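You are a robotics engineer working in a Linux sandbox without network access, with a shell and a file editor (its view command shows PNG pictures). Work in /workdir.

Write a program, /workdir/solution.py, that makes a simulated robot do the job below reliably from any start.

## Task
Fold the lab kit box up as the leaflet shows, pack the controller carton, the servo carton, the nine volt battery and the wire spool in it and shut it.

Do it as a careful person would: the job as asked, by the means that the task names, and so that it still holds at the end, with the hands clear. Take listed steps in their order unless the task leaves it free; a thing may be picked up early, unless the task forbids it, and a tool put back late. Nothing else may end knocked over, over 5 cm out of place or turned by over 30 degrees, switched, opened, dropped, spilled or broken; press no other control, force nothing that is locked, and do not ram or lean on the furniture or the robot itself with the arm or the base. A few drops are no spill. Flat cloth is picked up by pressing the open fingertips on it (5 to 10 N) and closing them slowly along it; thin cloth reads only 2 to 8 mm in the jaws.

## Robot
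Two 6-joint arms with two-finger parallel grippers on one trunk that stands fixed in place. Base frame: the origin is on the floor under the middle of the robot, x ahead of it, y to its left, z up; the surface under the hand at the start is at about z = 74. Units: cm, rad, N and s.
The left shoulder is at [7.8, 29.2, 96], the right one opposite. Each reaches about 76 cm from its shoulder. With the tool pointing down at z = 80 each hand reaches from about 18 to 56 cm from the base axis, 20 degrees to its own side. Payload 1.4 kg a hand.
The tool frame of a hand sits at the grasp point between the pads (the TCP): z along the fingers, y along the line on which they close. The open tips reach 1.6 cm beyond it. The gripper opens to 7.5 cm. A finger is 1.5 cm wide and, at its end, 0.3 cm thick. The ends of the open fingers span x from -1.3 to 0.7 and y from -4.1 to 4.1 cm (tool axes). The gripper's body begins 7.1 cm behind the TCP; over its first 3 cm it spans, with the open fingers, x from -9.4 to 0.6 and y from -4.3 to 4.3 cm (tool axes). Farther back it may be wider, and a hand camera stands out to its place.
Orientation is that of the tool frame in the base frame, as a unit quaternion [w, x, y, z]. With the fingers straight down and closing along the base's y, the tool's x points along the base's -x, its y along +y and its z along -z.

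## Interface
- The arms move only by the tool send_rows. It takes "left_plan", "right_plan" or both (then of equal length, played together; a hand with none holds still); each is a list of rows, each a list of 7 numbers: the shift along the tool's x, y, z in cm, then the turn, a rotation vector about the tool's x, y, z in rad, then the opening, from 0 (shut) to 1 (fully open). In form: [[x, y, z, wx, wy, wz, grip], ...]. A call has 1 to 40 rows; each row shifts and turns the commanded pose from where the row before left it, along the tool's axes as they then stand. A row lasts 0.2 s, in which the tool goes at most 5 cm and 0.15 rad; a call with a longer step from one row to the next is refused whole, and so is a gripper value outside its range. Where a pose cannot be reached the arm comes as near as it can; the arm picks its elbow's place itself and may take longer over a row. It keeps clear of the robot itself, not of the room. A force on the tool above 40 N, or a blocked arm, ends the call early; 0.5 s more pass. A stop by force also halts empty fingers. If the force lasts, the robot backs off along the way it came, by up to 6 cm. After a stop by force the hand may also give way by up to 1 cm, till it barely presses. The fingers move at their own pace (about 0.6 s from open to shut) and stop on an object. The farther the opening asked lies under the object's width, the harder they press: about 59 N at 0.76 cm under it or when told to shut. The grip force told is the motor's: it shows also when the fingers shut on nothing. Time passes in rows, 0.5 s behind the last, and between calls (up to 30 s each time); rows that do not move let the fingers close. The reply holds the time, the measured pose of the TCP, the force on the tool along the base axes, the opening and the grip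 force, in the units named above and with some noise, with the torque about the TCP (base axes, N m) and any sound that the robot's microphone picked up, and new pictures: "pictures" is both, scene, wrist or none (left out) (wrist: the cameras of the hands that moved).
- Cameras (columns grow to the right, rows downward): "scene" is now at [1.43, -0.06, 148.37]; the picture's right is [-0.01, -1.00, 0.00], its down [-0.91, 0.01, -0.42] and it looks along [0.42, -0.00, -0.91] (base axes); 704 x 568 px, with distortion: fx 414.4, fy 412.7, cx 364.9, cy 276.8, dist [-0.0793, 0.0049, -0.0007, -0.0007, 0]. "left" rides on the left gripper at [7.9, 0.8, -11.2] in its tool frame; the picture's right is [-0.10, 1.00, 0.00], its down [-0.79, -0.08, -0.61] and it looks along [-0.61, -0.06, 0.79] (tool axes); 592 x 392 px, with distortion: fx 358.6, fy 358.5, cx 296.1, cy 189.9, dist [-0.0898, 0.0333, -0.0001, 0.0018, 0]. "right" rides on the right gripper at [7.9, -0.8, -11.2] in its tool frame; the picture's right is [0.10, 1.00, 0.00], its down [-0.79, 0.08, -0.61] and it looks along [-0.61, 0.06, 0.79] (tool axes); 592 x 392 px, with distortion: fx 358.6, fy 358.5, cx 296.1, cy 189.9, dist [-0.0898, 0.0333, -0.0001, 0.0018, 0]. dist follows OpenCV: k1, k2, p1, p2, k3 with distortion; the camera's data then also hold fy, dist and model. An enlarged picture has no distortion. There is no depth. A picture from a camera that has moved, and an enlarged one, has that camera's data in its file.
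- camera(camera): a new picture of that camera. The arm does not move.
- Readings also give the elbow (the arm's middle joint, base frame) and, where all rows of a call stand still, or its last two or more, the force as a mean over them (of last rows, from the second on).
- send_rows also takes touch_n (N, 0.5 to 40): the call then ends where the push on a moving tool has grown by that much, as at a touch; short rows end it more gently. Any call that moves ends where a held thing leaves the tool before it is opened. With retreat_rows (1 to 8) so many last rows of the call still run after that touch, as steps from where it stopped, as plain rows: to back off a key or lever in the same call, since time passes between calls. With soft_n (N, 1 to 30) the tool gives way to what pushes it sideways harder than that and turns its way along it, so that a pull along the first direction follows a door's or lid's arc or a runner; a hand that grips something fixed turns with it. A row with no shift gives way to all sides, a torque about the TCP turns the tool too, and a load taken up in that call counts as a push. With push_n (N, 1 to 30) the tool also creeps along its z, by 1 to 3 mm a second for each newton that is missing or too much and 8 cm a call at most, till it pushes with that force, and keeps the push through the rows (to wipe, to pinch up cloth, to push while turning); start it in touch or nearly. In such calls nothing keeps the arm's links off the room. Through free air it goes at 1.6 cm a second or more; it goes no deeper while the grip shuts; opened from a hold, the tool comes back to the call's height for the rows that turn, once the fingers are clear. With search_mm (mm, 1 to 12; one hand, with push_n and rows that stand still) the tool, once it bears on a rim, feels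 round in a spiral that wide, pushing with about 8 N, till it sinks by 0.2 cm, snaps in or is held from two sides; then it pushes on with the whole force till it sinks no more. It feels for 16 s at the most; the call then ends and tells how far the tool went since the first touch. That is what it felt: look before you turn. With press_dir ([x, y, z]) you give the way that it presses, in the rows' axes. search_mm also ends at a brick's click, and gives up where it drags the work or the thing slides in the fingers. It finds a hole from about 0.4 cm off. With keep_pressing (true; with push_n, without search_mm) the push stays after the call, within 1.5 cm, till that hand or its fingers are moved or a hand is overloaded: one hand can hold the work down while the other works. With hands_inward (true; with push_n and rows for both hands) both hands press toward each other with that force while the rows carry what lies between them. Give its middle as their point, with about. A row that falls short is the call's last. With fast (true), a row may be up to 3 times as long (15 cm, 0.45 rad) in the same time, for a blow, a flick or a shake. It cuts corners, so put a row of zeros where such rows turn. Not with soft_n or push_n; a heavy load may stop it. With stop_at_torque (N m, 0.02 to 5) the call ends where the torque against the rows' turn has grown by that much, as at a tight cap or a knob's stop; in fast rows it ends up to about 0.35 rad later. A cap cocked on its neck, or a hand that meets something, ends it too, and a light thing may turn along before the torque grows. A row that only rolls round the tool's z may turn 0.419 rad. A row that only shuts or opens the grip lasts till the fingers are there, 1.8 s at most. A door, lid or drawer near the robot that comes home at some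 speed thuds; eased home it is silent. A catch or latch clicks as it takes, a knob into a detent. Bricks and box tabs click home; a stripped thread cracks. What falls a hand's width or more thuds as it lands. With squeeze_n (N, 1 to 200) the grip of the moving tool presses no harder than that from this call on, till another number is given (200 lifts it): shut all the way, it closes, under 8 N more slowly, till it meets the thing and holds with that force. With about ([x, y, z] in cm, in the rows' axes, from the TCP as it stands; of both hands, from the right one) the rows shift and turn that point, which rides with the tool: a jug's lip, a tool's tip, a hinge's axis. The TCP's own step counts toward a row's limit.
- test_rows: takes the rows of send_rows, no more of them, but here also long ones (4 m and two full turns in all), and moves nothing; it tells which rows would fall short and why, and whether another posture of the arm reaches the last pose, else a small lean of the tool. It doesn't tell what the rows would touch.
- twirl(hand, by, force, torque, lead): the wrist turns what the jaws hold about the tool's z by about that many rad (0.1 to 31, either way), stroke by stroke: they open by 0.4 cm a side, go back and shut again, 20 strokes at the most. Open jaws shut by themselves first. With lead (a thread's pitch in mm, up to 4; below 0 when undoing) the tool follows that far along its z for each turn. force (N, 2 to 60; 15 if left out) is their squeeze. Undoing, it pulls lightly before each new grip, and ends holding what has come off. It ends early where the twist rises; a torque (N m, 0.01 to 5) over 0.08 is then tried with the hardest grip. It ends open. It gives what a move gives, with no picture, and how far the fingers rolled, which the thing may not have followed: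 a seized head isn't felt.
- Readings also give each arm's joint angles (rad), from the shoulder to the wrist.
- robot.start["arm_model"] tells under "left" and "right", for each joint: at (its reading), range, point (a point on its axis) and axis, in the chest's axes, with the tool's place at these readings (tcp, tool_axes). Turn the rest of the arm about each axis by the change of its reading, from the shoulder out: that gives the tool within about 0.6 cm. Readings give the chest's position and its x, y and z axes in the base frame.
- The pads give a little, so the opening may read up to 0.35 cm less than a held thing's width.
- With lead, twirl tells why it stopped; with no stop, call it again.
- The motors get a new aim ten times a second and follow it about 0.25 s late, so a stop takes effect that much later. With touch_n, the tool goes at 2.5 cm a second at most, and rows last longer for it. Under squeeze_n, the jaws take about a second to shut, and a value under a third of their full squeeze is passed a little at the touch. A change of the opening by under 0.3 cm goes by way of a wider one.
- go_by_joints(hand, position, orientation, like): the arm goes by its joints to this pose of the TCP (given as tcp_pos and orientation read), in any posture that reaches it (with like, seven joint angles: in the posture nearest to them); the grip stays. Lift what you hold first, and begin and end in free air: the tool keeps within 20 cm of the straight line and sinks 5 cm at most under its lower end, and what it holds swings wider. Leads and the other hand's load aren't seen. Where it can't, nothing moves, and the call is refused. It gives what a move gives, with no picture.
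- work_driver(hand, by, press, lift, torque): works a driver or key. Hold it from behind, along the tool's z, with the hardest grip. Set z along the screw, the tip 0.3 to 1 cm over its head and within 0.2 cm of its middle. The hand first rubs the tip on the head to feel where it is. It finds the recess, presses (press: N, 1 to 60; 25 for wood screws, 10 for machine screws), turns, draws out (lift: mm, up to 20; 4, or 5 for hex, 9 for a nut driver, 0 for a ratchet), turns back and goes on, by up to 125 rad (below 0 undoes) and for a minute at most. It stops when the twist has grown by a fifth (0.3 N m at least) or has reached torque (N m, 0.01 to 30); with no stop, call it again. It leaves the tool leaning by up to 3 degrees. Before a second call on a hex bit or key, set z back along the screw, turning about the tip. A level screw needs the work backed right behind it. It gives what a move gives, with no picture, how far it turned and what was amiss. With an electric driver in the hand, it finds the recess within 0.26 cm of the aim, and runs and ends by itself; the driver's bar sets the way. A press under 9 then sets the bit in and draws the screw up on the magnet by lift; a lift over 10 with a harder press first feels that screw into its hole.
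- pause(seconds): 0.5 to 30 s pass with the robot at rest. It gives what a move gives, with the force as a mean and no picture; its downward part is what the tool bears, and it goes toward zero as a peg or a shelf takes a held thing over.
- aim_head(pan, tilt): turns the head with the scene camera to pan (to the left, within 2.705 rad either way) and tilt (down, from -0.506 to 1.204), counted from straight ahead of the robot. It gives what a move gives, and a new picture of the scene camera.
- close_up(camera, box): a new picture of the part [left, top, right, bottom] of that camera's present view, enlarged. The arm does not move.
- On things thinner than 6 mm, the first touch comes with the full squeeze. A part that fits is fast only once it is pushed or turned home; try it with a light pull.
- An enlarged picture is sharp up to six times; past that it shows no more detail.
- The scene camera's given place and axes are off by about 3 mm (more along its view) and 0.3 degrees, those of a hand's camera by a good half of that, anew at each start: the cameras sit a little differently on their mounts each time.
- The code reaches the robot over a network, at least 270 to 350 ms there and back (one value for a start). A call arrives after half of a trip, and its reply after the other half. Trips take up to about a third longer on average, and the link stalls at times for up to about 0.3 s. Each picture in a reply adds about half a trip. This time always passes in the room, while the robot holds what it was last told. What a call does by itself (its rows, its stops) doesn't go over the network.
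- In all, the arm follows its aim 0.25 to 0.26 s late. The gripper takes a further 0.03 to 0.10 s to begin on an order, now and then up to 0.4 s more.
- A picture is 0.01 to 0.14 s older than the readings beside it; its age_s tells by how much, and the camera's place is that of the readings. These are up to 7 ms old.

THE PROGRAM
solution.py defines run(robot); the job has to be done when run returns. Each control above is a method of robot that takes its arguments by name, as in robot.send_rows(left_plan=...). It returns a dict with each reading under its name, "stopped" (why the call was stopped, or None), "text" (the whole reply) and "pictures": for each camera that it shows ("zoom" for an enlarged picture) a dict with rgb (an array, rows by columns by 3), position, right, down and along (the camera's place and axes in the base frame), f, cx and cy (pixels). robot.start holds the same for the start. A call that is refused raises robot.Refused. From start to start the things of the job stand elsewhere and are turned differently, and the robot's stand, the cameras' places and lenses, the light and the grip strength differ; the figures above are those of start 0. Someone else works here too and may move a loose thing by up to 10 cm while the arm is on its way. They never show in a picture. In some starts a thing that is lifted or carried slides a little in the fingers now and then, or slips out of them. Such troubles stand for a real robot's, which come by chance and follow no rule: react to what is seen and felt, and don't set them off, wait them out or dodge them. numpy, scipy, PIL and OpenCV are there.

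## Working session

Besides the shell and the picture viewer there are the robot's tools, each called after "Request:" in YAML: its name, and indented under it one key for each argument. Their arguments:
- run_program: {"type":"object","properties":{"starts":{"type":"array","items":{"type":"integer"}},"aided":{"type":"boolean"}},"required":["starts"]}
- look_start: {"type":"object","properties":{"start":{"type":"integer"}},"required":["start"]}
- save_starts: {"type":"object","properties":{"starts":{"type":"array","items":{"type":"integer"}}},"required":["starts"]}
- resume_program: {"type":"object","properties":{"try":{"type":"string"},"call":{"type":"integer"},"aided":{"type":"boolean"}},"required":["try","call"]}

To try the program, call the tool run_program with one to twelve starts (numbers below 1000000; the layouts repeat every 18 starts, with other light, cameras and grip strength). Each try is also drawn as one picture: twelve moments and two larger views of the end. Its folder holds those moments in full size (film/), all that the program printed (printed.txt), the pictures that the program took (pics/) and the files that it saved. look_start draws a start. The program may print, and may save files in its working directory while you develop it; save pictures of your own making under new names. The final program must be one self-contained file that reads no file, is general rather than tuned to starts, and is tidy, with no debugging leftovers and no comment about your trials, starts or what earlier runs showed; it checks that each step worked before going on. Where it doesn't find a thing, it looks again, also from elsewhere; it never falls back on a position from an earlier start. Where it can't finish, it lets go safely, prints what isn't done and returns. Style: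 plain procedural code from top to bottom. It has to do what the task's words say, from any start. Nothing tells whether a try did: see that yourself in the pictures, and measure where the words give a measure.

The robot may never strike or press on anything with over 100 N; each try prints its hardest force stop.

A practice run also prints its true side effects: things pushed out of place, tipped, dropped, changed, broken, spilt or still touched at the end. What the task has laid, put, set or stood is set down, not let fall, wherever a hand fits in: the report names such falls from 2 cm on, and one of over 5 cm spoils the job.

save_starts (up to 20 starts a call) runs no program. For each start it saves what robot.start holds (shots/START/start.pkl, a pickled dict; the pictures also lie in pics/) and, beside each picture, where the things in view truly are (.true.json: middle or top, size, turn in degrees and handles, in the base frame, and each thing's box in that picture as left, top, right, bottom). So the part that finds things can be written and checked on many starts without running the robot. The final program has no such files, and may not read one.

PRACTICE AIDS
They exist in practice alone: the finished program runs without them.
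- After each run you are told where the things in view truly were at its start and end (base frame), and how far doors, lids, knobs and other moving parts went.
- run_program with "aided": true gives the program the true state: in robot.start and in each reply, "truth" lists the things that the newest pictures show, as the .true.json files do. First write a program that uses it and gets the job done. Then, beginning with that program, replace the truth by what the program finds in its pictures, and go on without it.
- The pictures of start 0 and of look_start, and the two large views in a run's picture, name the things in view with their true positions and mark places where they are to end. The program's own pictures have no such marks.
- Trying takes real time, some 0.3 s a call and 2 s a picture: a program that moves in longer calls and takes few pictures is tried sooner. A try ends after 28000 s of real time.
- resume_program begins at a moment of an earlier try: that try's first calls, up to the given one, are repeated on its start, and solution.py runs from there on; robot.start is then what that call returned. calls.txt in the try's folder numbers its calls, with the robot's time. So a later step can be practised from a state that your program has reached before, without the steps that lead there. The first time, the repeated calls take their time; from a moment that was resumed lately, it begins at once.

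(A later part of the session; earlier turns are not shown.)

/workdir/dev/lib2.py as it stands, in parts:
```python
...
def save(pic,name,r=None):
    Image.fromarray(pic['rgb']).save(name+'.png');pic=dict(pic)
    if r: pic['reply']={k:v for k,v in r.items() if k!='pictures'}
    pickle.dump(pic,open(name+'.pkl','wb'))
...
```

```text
truly, at the end (base frame, cm): lab kit box middle [47.2, 4.6, 74.1], turned -172.0 degrees; controller carton middle [28.7, 24.0, 75.0], turned -66.0 degrees; lab kit box inside top [47.2, 4.4, 74.3], turned -172.0 degrees; servo carton middle [37.2, 29.2, 75.0], turned 87.0 degrees; nine volt battery middle [32.7, -24.4, 74.8], turned -99.0 degrees; wire spool middle [24.1, -21.4, 75.0], turned -148.0 degrees; lab kit box inner wall middle [44.8, 20.6, 74.1], turned to -0.0 degrees (shut 90.0, open 0.0); lab kit box right lid wing middle [39.1, -17.3, 74.1], turned to 0.0 degrees (shut 90.0, open 0.0); lab kit box right front ear middle [33.5, 12.9, 74.1], turned to -0.0 degrees (shut 90.0, open 0.0); lab kit box lid flap middle [51.6, -24.6, 74.1], turned to 0.0 degrees (shut 90.0, open 0.0); lab kit box wall top middle [45.2, 17.7, 74.1], turned to -0.0 degrees (shut 90.0, open 0.0); lab kit box front wall middle [45.7, 14.8, 74.1], turned to -0.0 degrees (shut 90.0, open 0.0); lab kit box lid middle [50.2, -15.3, 74.1], turned to 0.0 degrees (shut 90.0, open 0.0); lab kit box right back ear middle [36.5, -7.4, 74.1], turned to 0.0 degrees (shut 90.0, open 0.0)
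truly, parts that move: lab kit box right lid wing turns from 90 (shut) to 0 (open) degrees: 0 at the start, 0 to 0 on the way, 0 at the end; lab kit box right back ear turns from 90 (shut) to 0 (open) degrees: 0 at the start, 0 to 0 on the way, 0 at the end; lab kit box lid turns from 90 (shut) to 0 (open) degrees: 0 at the start, 0 to 0 on the way, 0 at the end; lab kit box back wall turns from 90 (shut) to 0 (open) degrees: -0 at the start, -0 to -0 on the way, -0 at the end; lab kit box right front ear turns from 90 (shut) to 0 (open) degrees: -0 at the start, -0 to -0 on the way, -0 at the end; lab kit box lid flap turns from 90 (shut) to 0 (open) degrees: 0 at the start, 0 to 0 on the way, 0 at the end; lab kit box right side turns from 90 (shut) to 0 (open) degrees: 0 at the start, 0 to 0 on the way, 0 at the end; lab kit box wall top turns from 90 (shut) to 0 (open) degrees: -0 at the start, -0 to -0 on the way, -0 at the end

start 5: the program ran to its end; ended at 91 s after 50 calls; force stops 0; side effects: none; picture: runs/062_start5/film.png
truly, at the start (base frame, cm): lab kit box middle [44.3, -10.5, 74.1], turned -140.0 degrees; controller carton middle [52.6, 16.8, 75.0], turned 62.0 degrees; lab kit box inside top [44.5, -10.6, 74.3], turned -140.0 degrees; servo carton middle [33.8, 12.1, 75.0], turned -9.0 degrees; nine volt battery middle [30.3, -33.1, 74.8], turned -35.0 degrees; wire spool middle [38.9, -36.0, 75.0], turned -167.0 degrees; lab kit box inner wall middle [33.9, 2.0, 74.1], turned to -0.0 degrees (shut 90.0, open 0.0); lab kit box wall top middle [35.8, -0.2, 74.1], turned to -0.0 degrees (shut 90.0, open 0.0); lab kit box front wall middle [37.7, -2.5, 74.1], turned to -0.0 degrees (shut 90.0, open 0.0); lab kit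 box right side middle [34.9, -18.3, 74.1], turned to 0.0 degrees (shut 90.0, open 0.0); lab kit box right front ear middle [28.3, -10.4, 74.1], turned to -0.0 degrees (shut 90.0, open 0.0); lab kit box right back ear middle [41.5, -26.2, 74.1], turned to 0.0 degrees (shut 90.0, open 0.0); lab kit box left front ear middle [47.2, 5.3, 74.1], turned to -0.0 degrees (shut 90.0, open 0.0); lab kit box right lid wing middle [48.8, -33.3, 74.1], turned to 0.0 degrees (shut 90.0, open 0.0); lab kit box back wall middle [51.0, -18.4, 74.1], turned to -0.0 degrees (shut 90.0, open 0.0); lab kit box left side middle [53.8, -2.6, 74.1], turned to 0.0 degrees (shut 90.0, open 0.0)
truly, at the end (base frame, cm): lab kit box middle [44.3, -10.5, 74.1], turned -140.0 degrees; controller carton middle [52.6, 16.8, 75.0], turned 62.0 degrees; lab kit box inside top [44.5, -10.6, 74.3], turned -140.0 degrees; servo carton middle [33.8, 12.1, 75.0], turned -9.0 degrees; nine volt battery middle [30.3, -33.1, 74.8], turned -35.0 degrees; wire spool middle [38.9, -36.0, 75.0], turned -167.0 degrees; lab kit box right back ear middle [41.5, -26.2, 74.1], turned to 0.0 degrees (shut 90.0, open 0.0); lab kit box right lid wing middle [48.8, -33.3, 74.1], turned to 0.0 degrees (shut 90.0, open 0.0); lab kit box right side middle [34.9, -18.3, 74.1], turned to 0.0 degrees (shut 90.0, open 0.0); lab kit box right front ear middle [28.3, -10.4, 74.1], turned to -0.0 degrees (shut 90.0, open 0.0); box leaflet middle [65.0, 46.9, 87.3], turned -78.0 degrees; lab kit box back wall middle [51.0, -18.4, 74.1], turned to -0.0 degrees (shut 90.0, open 0.0); lab kit box lid middle [57.2, -25.9, 74.1], turned to 0.0 degrees (shut 90.0, open 0.0)
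truly, parts that move: lab kit box inner wall turns from 90 (shut) to 0 (open) degrees: -0 at the start, -0 to -0 on the way, -0 at the end; lab kit box wall top turns from 90 (shut) to 0 (open) degrees: -0 at the start, -0 to -0 on the way, -0 at the end; lab kit box front wall turns from 90 (shut) to 0 (open) degrees: -0 at the start, -0 to -0 on the way, -0 at the end; lab kit box right side turns from 90 (shut) to 0 (open) degrees: 0 at the start, 0 to 0 on the way, 0 at the end; lab kit box right front ear turns from 90 (shut) to 0 (open) degrees: -0 at the start, -0 to -0 on the way, -0 at the end; lab kit box right back ear turns from 90 (shut) to 0 (open) degrees: 0 at the start, 0 to 0 on the way, 0 at the end; lab kit box left front ear turns from 90 (shut) to 0 (open) degrees: -0 at the start, -0 to -0 on the way, -0 at the end; lab kit box right lid wing turns from 90 (shut) to 0 (open) degrees: 0 at the start, 0 to 0 on the way, 0 at the end

start 8: the program ran to its end; ended at 87 s after 50 calls; force stops 0; side effects: none; picture: runs/062_start8/film.png
truly, at the start (base frame, cm): lab kit box middle [36.1, 4.1, 74.1], turned -62.0 degrees; controller carton middle [43.7, 29.3, 75.0], turned 39.0 degrees; lab kit box inside top [36.3, 4.2, 74.3], turned -62.0 degrees; servo carton middle [20.6, 25.9, 75.0], turned -111.0 degrees; nine volt battery middle [45.4, -23.6, 74.8], turned 74.0 degrees; wire spool middle [28.2, -30.6, 75.0], turned -121.0 degrees; lab kit box left back ear middle [39.3, 19.8, 74.1], turned to 0.0 degrees (shut 90.0, open 0.0); lab kit box left side middle [30.3, 15.0, 74.1], turned to 0.0 degrees (shut 90.0, open 0.0); lab kit box right front ear middle [32.9, -11.6, 74.1], turned to -0.0 degrees (shut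 90.0, open 0.0); lab kit box wall top middle [24.4, -2.2, 74.1], turned to -0.0 degrees (shut 90.0, open 0.0); lab kit box inner wall middle [21.8, -3.6, 74.1], turned to -0.0 degrees (shut 90.0, open 0.0); lab kit box front wall middle [27.0, -0.8, 74.1], turned to -0.0 degrees (shut 90.0, open 0.0); lab kit box back wall middle [45.2, 9.0, 74.1], turned to -0.0 degrees (shut 90.0, open 0.0); lab kit box left lid wing middle [48.8, 23.6, 74.1], turned to 0.0 degrees (shut 90.0, open 0.0); lab kit box left front ear middle [21.3, 10.1, 74.1], turned to -0.0 degrees (shut 90.0, open 0.0); lab kit box right side middle [41.9, -6.8, 74.1], turned to 0.0 degrees (shut 90.0, open 0.0)
truly, at the end (base frame, cm): lab kit box middle [36.1, 4.1, 74.1], turned -62.0 degrees; controller carton middle [43.7, 29.3, 75.0], turned 39.0 degrees; lab kit box inside top [36.3, 4.2, 74.3], turned -62.0 degrees; servo carton middle [20.6, 25.9, 75.0], turned -111.0 degrees; nine volt battery middle [45.4, -23.6, 74.8], turned 74.0 degrees; wire spool middle [28.2, -30.6, 75.0], turned -121.0 degrees; lab kit box left back ear middle [39.3, 19.8, 74.1], turned to 0.0 degrees (shut 90.0, open 0.0); lab kit box left side middle [30.3, 15.0, 74.1], turned to 0.0 degrees (shut 90.0, open 0.0); lab kit box left lid wing middle [48.8, 23.6, 74.1], turned to 0.0 degrees (shut 90.0, open 0.0); lab kit box right front ear middle [32.9, -11.6, 74.1], turned to -0.0 degrees (shut 90.0, open 0.0); lab kit box left front ear middle [21.3, 10.1, 74.1], turned to -0.0 degrees (shut 90.0, open 0.0); box leaflet middle [67.8, 53.7, 87.3], turned -73.0 degrees
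truly, parts that move: lab kit box left back ear turns from 90 (shut) to 0 (open) degrees: 0 at the start, 0 to 0 on the way, 0 at the end; lab kit box left side turns from 90 (shut) to 0 (open) degrees: 0 at the start, 0 to 0 on the way, 0 at the end; lab kit box right front ear turns from 90 (shut) to 0 (open) degrees: -0 at the start, -0 to -0 on the way, -0 at the end; lab kit box wall top turns from 90 (shut) to 0 (open) degrees: -0 at the start, -0 to -0 on the way, -0 at the end; lab kit box inner wall turns from 90 (shut) to 0 (open) degrees: -0 at the start, -0 to -0 on the way, -0 at the end; lab kit box front wall turns from 90 (shut) to 0 (open) degrees: -0 at the start, -0 to -0 on the way, -0 at the end; lab kit box back wall turns from 90 (shut) to 0 (open) degrees: -0 at the start, -0 to -0 on the way, -0 at the end; lab kit box left lid wing turns from 90 (shut) to 0 (open) degrees: 0 at the start, 0 to 0 on the way, 0 at the end

start 9: the program ran to its end; ended at 97 s after 50 calls; force stops 0; side effects: none; picture: runs/062_start9/film.png
truly, at the start (base frame, cm): lab kit box middle [32.2, -0.6, 74.1], turned -103.0 degrees; controller carton middle [43.4, 23.7, 75.0], turned 143.0 degrees; lab kit box inside top [32.4, -0.7, 74.3], turned -103.0 degrees; servo carton middle [27.4, 22.5, 75.0], turned 31.0 degrees; nine volt battery middle [40.9, -40.8, 74.8], turned -1.0 degrees; wire spool middle [43.2, -27.1, 75.0], turned -128.0 degrees; lab kit box left side middle [35.0, 11.4, 74.1], turned to 0.0 degrees (shut 90.0, open 0.0); lab kit box left front ear middle [25.0, 13.7, 74.1], turned to -0.0 degrees (shut 90.0, open 0.0); lab kit box front wall middle [22.1, 1.7, 74.1], turned to -0.0 degrees (shut 90.0, open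 0.0); lab kit box left back ear middle [45.0, 9.0, 74.1], turned to 0.0 degrees (shut 90.0, open 0.0); lab kit box wall top middle [19.2, 2.4, 74.1], turned to -0.0 degrees (shut 90.0, open 0.0); lab kit box inner wall middle [16.4, 3.0, 74.1], turned to -0.0 degrees (shut 90.0, open 0.0); lab kit box right side middle [29.4, -12.6, 74.1], turned to 0.0 degrees (shut 90.0, open 0.0); lab kit box back wall middle [42.3, -3.0, 74.1], turned to -0.0 degrees (shut 90.0, open 0.0); lab kit box right back ear middle [39.4, -14.9, 74.1], turned to 0.0 degrees (shut 90.0, open 0.0); lab kit box right front ear middle [19.4, -10.3, 74.1], turned to -0.0 degrees (shut 90.0, open 0.0)
truly, at the end (base frame, cm): lab kit box middle [32.2, -0.6, 74.1], turned -103.0 degrees; controller carton middle [43.4, 23.7, 75.0], turned 143.0 degrees; lab kit box inside top [32.4, -0.7, 74.3], turned -103.0 degrees; servo carton middle [27.4, 22.5, 75.0], turned 31.0 degrees; nine volt battery middle [40.9, -40.8, 74.8], turned -1.0 degrees; wire spool middle [43.2, -27.1, 75.0], turned -128.0 degrees; lab kit box left front ear middle [25.0, 13.7, 74.1], turned to -0.0 degrees (shut 90.0, open 0.0); lab kit box right side middle [29.4, -12.6, 74.1], turned to 0.0 degrees (shut 90.0, open 0.0); lab kit box right back ear middle [39.4, -14.9, 74.1], turned to 0.0 degrees (shut 90.0, open 0.0); lab kit box left side middle [35.0, 11.4, 74.1], turned to 0.0 degrees (shut 90.0, open 0.0); lab kit box right front ear middle [19.4, -10.3, 74.1], turned to -0.0 degrees (shut 90.0, open 0.0); lab kit box right lid wing middle [49.6, -16.2, 74.1], turned to 0.0 degrees (shut 90.0, open 0.0)
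truly, parts that move: lab kit box left side turns from 90 (shut) to 0 (open) degrees: 0 at the start, 0 to 0 on the way, 0 at the end; lab kit box left front ear turns from 90 (shut) to 0 (open) degrees: -0 at the start, -0 to -0 on the way, -0 at the end; lab kit box front wall turns from 90 (shut) to 0 (open) degrees: -0 at the start, -0 to -0 on the way, -0 at the end; lab kit box left back ear turns from 90 (shut) to 0 (open) degrees: 0 at the start, 0 to 0 on the way, 0 at the end; lab kit box wall top turns from 90 (shut) to 0 (open) degrees: -0 at the start, -0 to -0 on the way, -0 at the end; lab kit box inner wall turns from 90 (shut) to 0 (open) degrees: -0 at the start, -0 to -0 on the way, -0 at the end; lab kit box right side turns from 90 (shut) to 0 (open) degrees: 0 at the start, 0 to 0 on the way, 0 at the end; lab kit box back wall turns from 90 (shut) to 0 (open) degrees: -0 at the start, -0 to -0 on the way, -0 at the end

start 10: the program ran to its end; ended at 96 s after 50 calls; force stops 0; side effects: none; picture: runs/062_start10/film.png
truly, at the start (base frame, cm): lab kit box middle [40.1, -1.7, 74.1], turned -92.0 degrees; controller carton middle [48.0, 35.5, 75.0], turned -101.0 degrees; lab kit box inside top [40.2, -1.7, 74.3], turned -92.0 degrees; servo carton middle [52.7, 19.9, 75.0], turned -23.0 degrees; nine volt battery middle [33.7, -25.5, 74.8], turned -46.0 degrees; wire spool middle [50.3, -26.4, 75.0], turned 127.0 degrees; lab kit box left front ear middle [30.3, 11.0, 74.1], turned to -0.0 degrees (shut 90.0, open 0.0); lab kit box left side middle [40.5, 10.7, 74.1], turned to 0.0 degrees (shut 90.0, open 0.0); lab kit box front wall middle [29.7, -1.3, 74.1], turned to -0.0 degrees (shut 90.0, open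 0.0); lab kit box wall top middle [26.7, -1.2, 74.1], turned to -0.0 degrees (shut 90.0, open 0.0); lab kit box inner wall middle [23.8, -1.0, 74.1], turned to -0.0 degrees (shut 90.0, open 0.0); lab kit box right front ear middle [29.3, -13.6, 74.1], turned to -0.0 degrees (shut 90.0, open 0.0); lab kit box right side middle [39.6, -14.0, 74.1], turned to 0.0 degrees (shut 90.0, open 0.0); lab kit box left back ear middle [50.8, 10.3, 74.1], turned to 0.0 degrees (shut 90.0, open 0.0); lab kit box back wall middle [50.4, -2.0, 74.1], turned to -0.0 degrees (shut 90.0, open 0.0); lab kit box right back ear middle [49.8, -14.3, 74.1], turned to 0.0 degrees (shut 90.0, open 0.0)
truly, at the end (base frame, cm): lab kit box middle [40.1, -1.7, 74.1], turned -92.0 degrees; controller carton middle [48.0, 35.5, 75.0], turned -101.0 degrees; lab kit box inside top [40.2, -1.7, 74.3], turned -92.0 degrees; servo carton middle [52.7, 19.9, 75.0], turned -23.0 degrees; nine volt battery middle [33.7, -25.5, 74.8], turned -46.0 degrees; wire spool middle [50.3, -26.4, 75.0], turned 127.0 degrees; lab kit box right front ear middle [29.3, -13.6, 74.1], turned to -0.0 degrees (shut 90.0, open 0.0); lab kit box left front ear middle [30.3, 11.0, 74.1], turned to -0.0 degrees (shut 90.0, open 0.0); lab kit box right side middle [39.6, -14.0, 74.1], turned to 0.0 degrees (shut 90.0, open 0.0); lab kit box left side middle [40.5, 10.7, 74.1], turned to 0.0 degrees (shut 90.0, open 0.0)
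truly, parts that move: lab kit box left front ear turns from 90 (shut) to 0 (open) degrees: -0 at the start, -0 to -0 on the way, -0 at the end; lab kit box left side turns from 90 (shut) to 0 (open) degrees: 0 at the start, 0 to 0 on the way, 0 at the end; lab kit box front wall turns from 90 (shut) to 0 (open) degrees: -0 at the start, -0 to -0 on the way, -0 at the end; lab kit box wall top turns from 90 (shut) to 0 (open) degrees: -0 at the start, -0 to -0 on the way, -0 at the end; lab kit box inner wall turns from 90 (shut) to 0 (open) degrees: -0 at the start, -0 to -0 on the way, -0 at the end; lab kit box right front ear turns from 90 (shut) to 0 (open) degrees: -0 at the start, -0 to -0 on the way, -0 at the end; lab kit box right side turns from 90 (shut) to 0 (open) degrees: 0 at the start, 0 to 0 on the way, 0 at the end; lab kit box left back ear turns from 90 (shut) to 0 (open) degrees: 0 at the start, 0 to 0 on the way, 0 at the end

start 11: the program ran to its end; ended at 93 s after 50 calls; force stops 0; side effects: none; picture: runs/062_start11/film.png
truly, at the start (base frame, cm): lab kit box middle [32.3, 10.5, 74.1], turned -77.0 degrees; controller carton middle [29.8, 33.9, 75.0], turned -11.0 degrees; lab kit box inside top [32.5, 10.6, 74.3], turned -77.0 degrees; servo carton middle [39.3, 46.6, 75.0], turned -99.0 degrees; nine volt battery middle [54.4, -23.6, 74.8], turned -152.0 degrees; wire spool middle [50.8, -11.2, 75.0], turned -136.0 degrees; lab kit box left side middle [29.5, 22.5, 74.1], turned to 0.0 degrees (shut 90.0, open 0.0); lab kit box left back ear middle [39.5, 24.9, 74.1], turned to 0.0 degrees (shut 90.0, open 0.0); lab kit box left front ear middle [19.5, 20.1, 74.1], turned to -0.0 degrees (shut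 90.0, open 0.0); lab kit box back wall middle [42.4, 12.9, 74.1], turned to -0.0 degrees (shut 90.0, open 0.0); lab kit box left lid wing middle [49.6, 26.2, 74.1], turned to 0.0 degrees (shut 90.0, open 0.0); lab kit box front wall middle [22.3, 8.1, 74.1], turned to -0.0 degrees (shut 90.0, open 0.0); lab kit box lid middle [51.9, 15.2, 74.1], turned to -0.0 degrees (shut 90.0, open 0.0); lab kit box wall top middle [19.4, 7.4, 74.1], turned to -0.0 degrees (shut 90.0, open 0.0); lab kit box inner wall middle [16.5, 6.8, 74.1], turned to -0.0 degrees (shut 90.0, open 0.0); lab kit box right side middle [35.2, -1.5, 74.1], turned to 0.0 degrees (shut 90.0, open 0.0)
truly, at the end (base frame, cm): lab kit box middle [32.3, 10.5, 74.1], turned -77.0 degrees; controller carton middle [29.8, 33.9, 75.0], turned -11.0 degrees; lab kit box inside top [32.5, 10.6, 74.3], turned -77.0 degrees; servo carton middle [39.3, 46.6, 75.0], turned -99.0 degrees; nine volt battery middle [54.4, -23.6, 74.8], turned -152.0 degrees; wire spool middle [50.8, -11.2, 75.0], turned -136.0 degrees; lab kit box left side middle [29.5, 22.5, 74.1], turned to 0.0 degrees (shut 90.0, open 0.0); lab kit box left back ear middle [39.5, 24.9, 74.1], turned to 0.0 degrees (shut 90.0, open 0.0); lab kit box left front ear middle [19.5, 20.1, 74.1], turned to -0.0 degrees (shut 90.0, open 0.0); lab kit box left lid wing middle [49.6, 26.2, 74.1], turned to 0.0 degrees (shut 90.0, open 0.0); lab kit box back wall middle [42.4, 12.9, 74.1], turned to -0.0 degrees (shut 90.0, open 0.0); lab kit box front wall middle [22.3, 8.1, 74.1], turned to -0.0 degrees (shut 90.0, open 0.0); lab kit box wall top middle [19.4, 7.4, 74.1], turned to -0.0 degrees (shut 90.0, open 0.0); lab kit box inner wall middle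 [16.5, 6.8, 74.1], turned to -0.0 degrees (shut 90.0, open 0.0)
truly, parts that move: lab kit box left side turns from 90 (shut) to 0 (open) degrees: 0 at the start, 0 to 0 on the way, 0 at the end; lab kit box left back ear turns from 90 (shut) to 0 (open) degrees: 0 at the start, 0 to 0 on the way, 0 at the end; lab kit box left front ear turns from 90 (shut) to 0 (open) degrees: -0 at the start, -0 to -0 on the way, -0 at the end; lab kit box back wall turns from 90 (shut) to 0 (open) degrees: -0 at the start, -0 to -0 on the way, -0 at the end; lab kit box left lid wing turns from 90 (shut) to 0 (open) degrees: 0 at the start, 0 to 0 on the way, 0 at the end; lab kit box front wall turns from 90 (shut) to 0 (open) degrees: -0 at the start, -0 to -0 on the way, -0 at the end; lab kit box lid turns from 90 (shut) to 0 (open) degrees: -0 at the start, -0 to -0 on the way, -0 at the end; lab kit box wall top turns from 90 (shut) to 0 (open) degrees: -0 at the start, -0 to -0 on the way, -0 at the end

start 12: the program ran to its end; ended at 90 s after 50 calls; force stops 0; side effects: none; picture: runs/062_start12/film.png
truly, at the start (base frame, cm): lab kit box middle [37.2, -2.6, 74.1], turned -100.0 degrees; controller carton middle [26.0, 29.9, 75.0], turned -31.0 degrees; lab kit box inside top [37.3, -2.6, 74.3], turned -100.0 degrees; servo carton middle [18.9, 19.0, 75.0], turned 168.0 degrees; nine volt battery middle [28.4, -22.1, 74.8], turned 94.0 degrees; wire spool middle [18.5, -21.3, 75.0], turned 73.0 degrees; lab kit box left side middle [39.3, 9.5, 74.1], turned to 0.0 degrees (shut 90.0, open 0.0); lab kit box left front ear middle [29.2, 11.3, 74.1], turned to -0.0 degrees (shut 90.0, open 0.0); lab kit box left back ear middle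 [49.4, 7.7, 74.1], turned to 0.0 degrees (shut 90.0, open 0.0); lab kit box right front ear middle [24.9, -12.9, 74.1], turned to -0.0 degrees (shut 90.0, open 0.0); lab kit box front wall middle [27.0, -0.8, 74.1], turned to -0.0 degrees (shut 90.0, open 0.0); lab kit box wall top middle [24.0, -0.3, 74.1], turned to -0.0 degrees (shut 90.0, open 0.0); lab kit box right side middle [35.0, -14.7, 74.1], turned to 0.0 degrees (shut 90.0, open 0.0); lab kit box inner wall middle [21.1, 0.2, 74.1], turned to -0.0 degrees (shut 90.0, open 0.0); lab kit box back wall middle [47.3, -4.4, 74.1], turned to -0.0 degrees (shut 90.0, open 0.0); lab kit box left lid wing middle [59.3, 4.9, 74.1], turned to 0.0 degrees (shut 90.0, open 0.0)
truly, at the end (base frame, cm): lab kit box middle [37.2, -2.6, 74.1], turned -100.0 degrees; controller carton middle [26.0, 29.9, 75.0], turned -31.0 degrees; lab kit box inside top [37.3, -2.6, 74.3], turned -100.0 degrees; servo carton middle [18.9, 19.0, 75.0], turned 168.0 degrees; nine volt battery middle [28.4, -22.1, 74.8], turned 94.0 degrees; wire spool middle [18.5, -21.3, 75.0], turned 73.0 degrees; box leaflet middle [58.0, 44.3, 87.3], turned -84.0 degrees; lab kit box right side middle [35.0, -14.7, 74.1], turned to 0.0 degrees (shut 90.0, open 0.0); lab kit box right front ear middle [24.9, -12.9, 74.1], turned to -0.0 degrees (shut 90.0, open 0.0); lab kit box left front ear middle [29.2, 11.3, 74.1], turned to -0.0 degrees (shut 90.0, open 0.0); lab kit box right back ear middle [45.1, -16.5, 74.1], turned to 0.0 degrees (shut 90.0, open 0.0); lab kit box left side middle [39.3, 9.5, 74.1], turned to 0.0 degrees (shut 90.0, open 0.0)
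truly, parts that move: lab kit box left side turns from 90 (shut) to 0 (open) degrees: 0 at the start, 0 to 0 on the way, 0 at the end; lab kit box left front ear turns from 90 (shut) to 0 (open) degrees: -0 at the start, -0 to -0 on the way, -0 at the end; lab kit box left back ear turns from 90 (shut) to 0 (open) degrees: 0 at the start, 0 to 0 on the way, 0 at the end; lab kit box right front ear turns from 90 (shut) to 0 (open) degrees: -0 at the start, -0 to -0 on the way, -0 at the end; lab kit box front wall turns from 90 (shut) to 0 (open) degrees: -0 at the start, -0 to -0 on the way, -0 at the end; lab kit box wall top turns from 90 (shut) to 0 (open) degrees: -0 at the start, -0 to -0 on the way, -0 at the end; lab kit box right side turns from 90 (shut) to 0 (open) degrees: 0 at the start, 0 to 0 on the way, 0 at the end; lab kit box inner wall turns from 90 (shut) to 0 (open) degrees: -0 at the start, -0 to -0 on the way, -0 at the end

start 15: the program ran to its end; ended at 94 s after 50 calls; force stops 0; side effects: none; picture: runs/062_start15/film.png
truly, at the start (base frame, cm): lab kit box middle [40.0, 3.8, 74.1], turned -166.0 degrees; controller carton middle [37.6, 43.0, 75.0], turned -162.0 degrees; lab kit box inside top [40.0, 3.6, 74.3], turned -166.0 degrees; servo carton middle [32.6, 29.4, 75.0], turned -101.0 degrees; nine volt battery middle [21.4, -7.1, 74.8], turned 169.0 degrees; wire spool middle [25.4, -23.9, 75.0], turned 53.0 degrees; lab kit box inner wall middle [36.0, 19.6, 74.1], turned to -0.0 degrees (shut 90.0, open 0.0); lab kit box right side middle [28.0, 0.8, 74.1], turned to 0.0 degrees (shut 90.0, open 0.0); lab kit box wall top middle [36.7, 16.7, 74.1], turned to -0.0 degrees (shut 90.0, open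 0.0); lab kit box right back ear middle [30.5, -9.1, 74.1], turned to 0.0 degrees (shut 90.0, open 0.0); lab kit box front wall middle [37.5, 13.8, 74.1], turned to -0.0 degrees (shut 90.0, open 0.0); lab kit box right front ear middle [25.5, 10.8, 74.1], turned to -0.0 degrees (shut 90.0, open 0.0); lab kit box back wall middle [42.4, -6.2, 74.1], turned to -0.0 degrees (shut 90.0, open 0.0); lab kit box left front ear middle [49.4, 16.7, 74.1], turned to -0.0 degrees (shut 90.0, open 0.0); lab kit box right lid wing middle [34.0, -18.8, 74.1], turned to 0.0 degrees (shut 90.0, open 0.0); lab kit box lid middle [44.8, -15.7, 74.1], turned to 0.0 degrees (shut 90.0, open 0.0)
truly, at the end (base frame, cm): lab kit box middle [40.0, 3.8, 74.1], turned -166.0 degrees; controller carton middle [37.6, 43.0, 75.0], turned -162.0 degrees; lab kit box inside top [40.0, 3.6, 74.3], turned -166.0 degrees; servo carton middle [32.6, 29.4, 75.0], turned -101.0 degrees; nine volt battery middle [21.4, -7.1, 74.8], turned 169.0 degrees; wire spool middle [25.4, -23.9, 75.0], turned 53.0 degrees; lab kit box inner wall middle [36.0, 19.6, 74.1], turned to -0.0 degrees (shut 90.0, open 0.0); lab kit box right lid wing middle [34.0, -18.8, 74.1], turned to 0.0 degrees (shut 90.0, open 0.0); lab kit box lid flap middle [47.1, -24.8, 74.1], turned to 0.0 degrees (shut 90.0, open 0.0); lab kit box wall top middle [36.7, 16.7, 74.1], turned to -0.0 degrees (shut 90.0, open 0.0); box leaflet middle [61.2, 41.7, 87.3], turned -95.0 degrees; lab kit box front wall middle [37.5, 13.8, 74.1], turned to -0.0 degrees (shut 90.0, open 0.0); lab kit box right front ear middle [25.5, 10.8, 74.1], turned to -0.0 degrees (shut 90.0, open 0.0); lab kit box lid middle [44.8, -15.7, 74.1], turned to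 0.0 degrees (shut 90.0, open 0.0); lab kit box right back ear middle [30.5, -9.1, 74.1], turned to 0.0 degrees (shut 90.0, open 0.0); lab kit box left front ear middle [49.4, 16.7, 74.1], turned to -0.0 degrees (shut 90.0, open 0.0)
truly, parts that move: lab kit box inner wall turns from 90 (shut) to 0 (open) degrees: -0 at the start, -0 to -0 on the way, -0 at the end; lab kit box right side turns from 90 (shut) to 0 (open) degrees: 0 at the start, 0 to 0 on the way, 0 at the end; lab kit box wall top turns from 90 (shut) to 0 (open) degrees: -0 at the start, -0 to -0 on the way, -0 at the end; lab kit box right back ear turns from 90 (shut) to 0 (open) degrees: 0 at the start, 0 to 0 on the way, 0 at the end; lab kit box front wall turns from 90 (shut) to 0 (open) degrees: -0 at the start, -0 to -0 on the way, -0 at the end; lab kit box right front ear turns from 90 (shut) to 0 (open) degrees: -0 at the start, -0 to -0 on the way, -0 at the end; lab kit box back wall turns from 90 (shut) to 0 (open) degrees: -0 at the start, -0 to -0 on the way, -0 at the end; lab kit box left front ear turns from 90 (shut) to 0 (open) degrees: -0 at the start, -0 to -0 on the way, -0 at the end

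start 16: the program ran to its end; ended at 91 s after 50 calls; force stops 0; side effects: none; picture: runs/062_start16/film.png
truly, at the start (base frame, cm): lab kit box middle [39.3, -4.5, 74.1], turned -69.0 degrees; controller carton middle [34.2, 14.1, 75.0], turned -178.0 degrees; lab kit box inside top [39.5, -4.5, 74.3], turned -69.0 degrees; servo carton middle [27.8, 23.7, 75.0], turned -111.0 degrees; nine volt battery middle [41.7, -41.6, 74.8], turned 132.0 degrees; wire spool middle [26.9, -29.3, 75.0], turned -98.0 degrees; lab kit box left side middle [34.9, 7.0, 74.1], turned to 0.0 degrees (shut 90.0, open 0.0); lab kit box right front ear middle [34.1, -19.7, 74.1], turned to -0.0 degrees (shut 90.0, open 0.0); lab kit box left front ear middle [25.4, 3.3, 74.1], turned to -0.0 degrees (shut 90.0, open 0.0); lab kit box left back ear middle [44.5, 10.6, 74.1], turned to 0.0 degrees (shut 90.0, open 0.0); lab kit box right side middle [43.7, -16.0, 74.1], turned to 0.0 degrees (shut 90.0, open 0.0); lab kit box wall top middle [26.9, -9.3, 74.1], turned to -0.0 degrees (shut 90.0, open 0.0); lab kit box inner wall middle [24.1, -10.3, 74.1], turned to -0.0 degrees (shut 90.0, open 0.0); lab kit box front wall middle [29.7, -8.2, 74.1], turned to -0.0 degrees (shut 90.0, open 0.0); lab kit box back wall middle [49.0, -0.9, 74.1], turned to -0.0 degrees (shut 90.0, open 0.0); lab kit box left lid wing middle [54.4, 13.2, 74.1], turned to 0.0 degrees (shut 90.0, open 0.0)
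truly, at the end (base frame, cm): lab kit box middle [39.3, -4.5, 74.1], turned -69.0 degrees; controller carton middle [34.2, 14.1, 75.0], turned -178.0 degrees; lab kit box inside top [39.5, -4.5, 74.3], turned -69.0 degrees; servo carton middle [27.8, 23.7, 75.0], turned -111.0 degrees; nine volt battery middle [41.7, -41.6, 74.8], turned 132.0 degrees; wire spool middle [26.9, -29.3, 75.0], turned -98.0 degrees; lab kit box right front ear middle [34.1, -19.7, 74.1], turned to -0.0 degrees (shut 90.0, open 0.0); lab kit box right side middle [43.7, -16.0, 74.1], turned to 0.0 degrees (shut 90.0, open 0.0); lab kit box inner wall middle [24.1, -10.3, 74.1], turned to -0.0 degrees (shut 90.0, open 0.0); lab kit box wall top middle [26.9, -9.3, 74.1], turned to -0.0 degrees (shut 90.0, open 0.0); lab kit box front wall middle [29.7, -8.2, 74.1], turned to -0.0 degrees (shut 90.0, open 0.0)
truly, parts that move: lab kit box left side turns from 90 (shut) to 0 (open) degrees: 0 at the start, 0 to 0 on the way, 0 at the end; lab kit box right front ear turns from 90 (shut) to 0 (open) degrees: -0 at the start, -0 to -0 on the way, -0 at the end; lab kit box left front ear turns from 90 (shut) to 0 (open) degrees: -0 at the start, -0 to -0 on the way, -0 at the end; lab kit box left back ear turns from 90 (shut) to 0 (open) degrees: 0 at the start, 0 to 0 on the way, 0 at the end; lab kit box right side turns from 90 (shut) to 0 (open) degrees: 0 at the start, 0 to 0 on the way, 0 at the end; lab kit box wall top turns from 90 (shut) to 0 (open) degrees: -0 at the start, -0 to -0 on the way, -0 at the end; lab kit box inner wall turns from 90 (shut) to 0 (open) degrees: -0 at the start, -0 to -0 on the way, -0 at the end; lab kit box front wall turns from 90 (shut) to 0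 (open) degrees: -0 at the start, -0 to -0 on the way, -0 at the end
```

```bash
cd /workdir/runs; ls | tail -12; cat 06[2-9]*/printed.txt 07*/printed.txt
```

```text
062_start0
062_start10
062_start11
062_start12
062_start15
062_start16
062_start2
062_start3
062_start4
062_start5
062_start8
062_start9cat: '07*/printed.txt': No such file or directory
```

```bash
cd /workdir/runs; python3 - <<'E'
import pickle,glob,numpy as np
from PIL import Image,ImageDraw
R=sorted(glob.glob('062_*'),key=lambda s:int(s.split('start')[1]))
M=Image.new('RGB',(4*470,3*380))
for i,r in enumerate(R):
    p=pickle.load(open(r+'/c01_scene.pkl','rb'));im=Image.fromarray(p['rgb']).resize((470,380),Image.LANCZOS);ImageDraw.Draw(im).text((3,3),r,fill=(255,255,0));M.paste(im,(i%4*470,i//4*380))
M.save('/tmp/a.png')
M=Image.new('RGB',(4*220+4*266,6*176))
for i,r in enumerate([R[k] for k in (0,1,4,5,9,10)]):
    for j,f in enumerate(sorted(glob.glob(r+'/c??_z*.pkl'))): M.paste(Image.fromarray(pickle.load(open(f,'rb'))['rgb']).resize((220,176),Image.LANCZOS),(j*220,i*176))
    for j,f in enumerate(sorted(glob.glob(r+'/c??_h*.pkl'))): M.paste(Image.fromarray(pickle.load(open(f,'rb'))['rgb']).resize((266,176),Image.LANCZOS),(880+j*266,i*176))
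M.save('/tmp/b.png')
E
```

```text
(no output)
```

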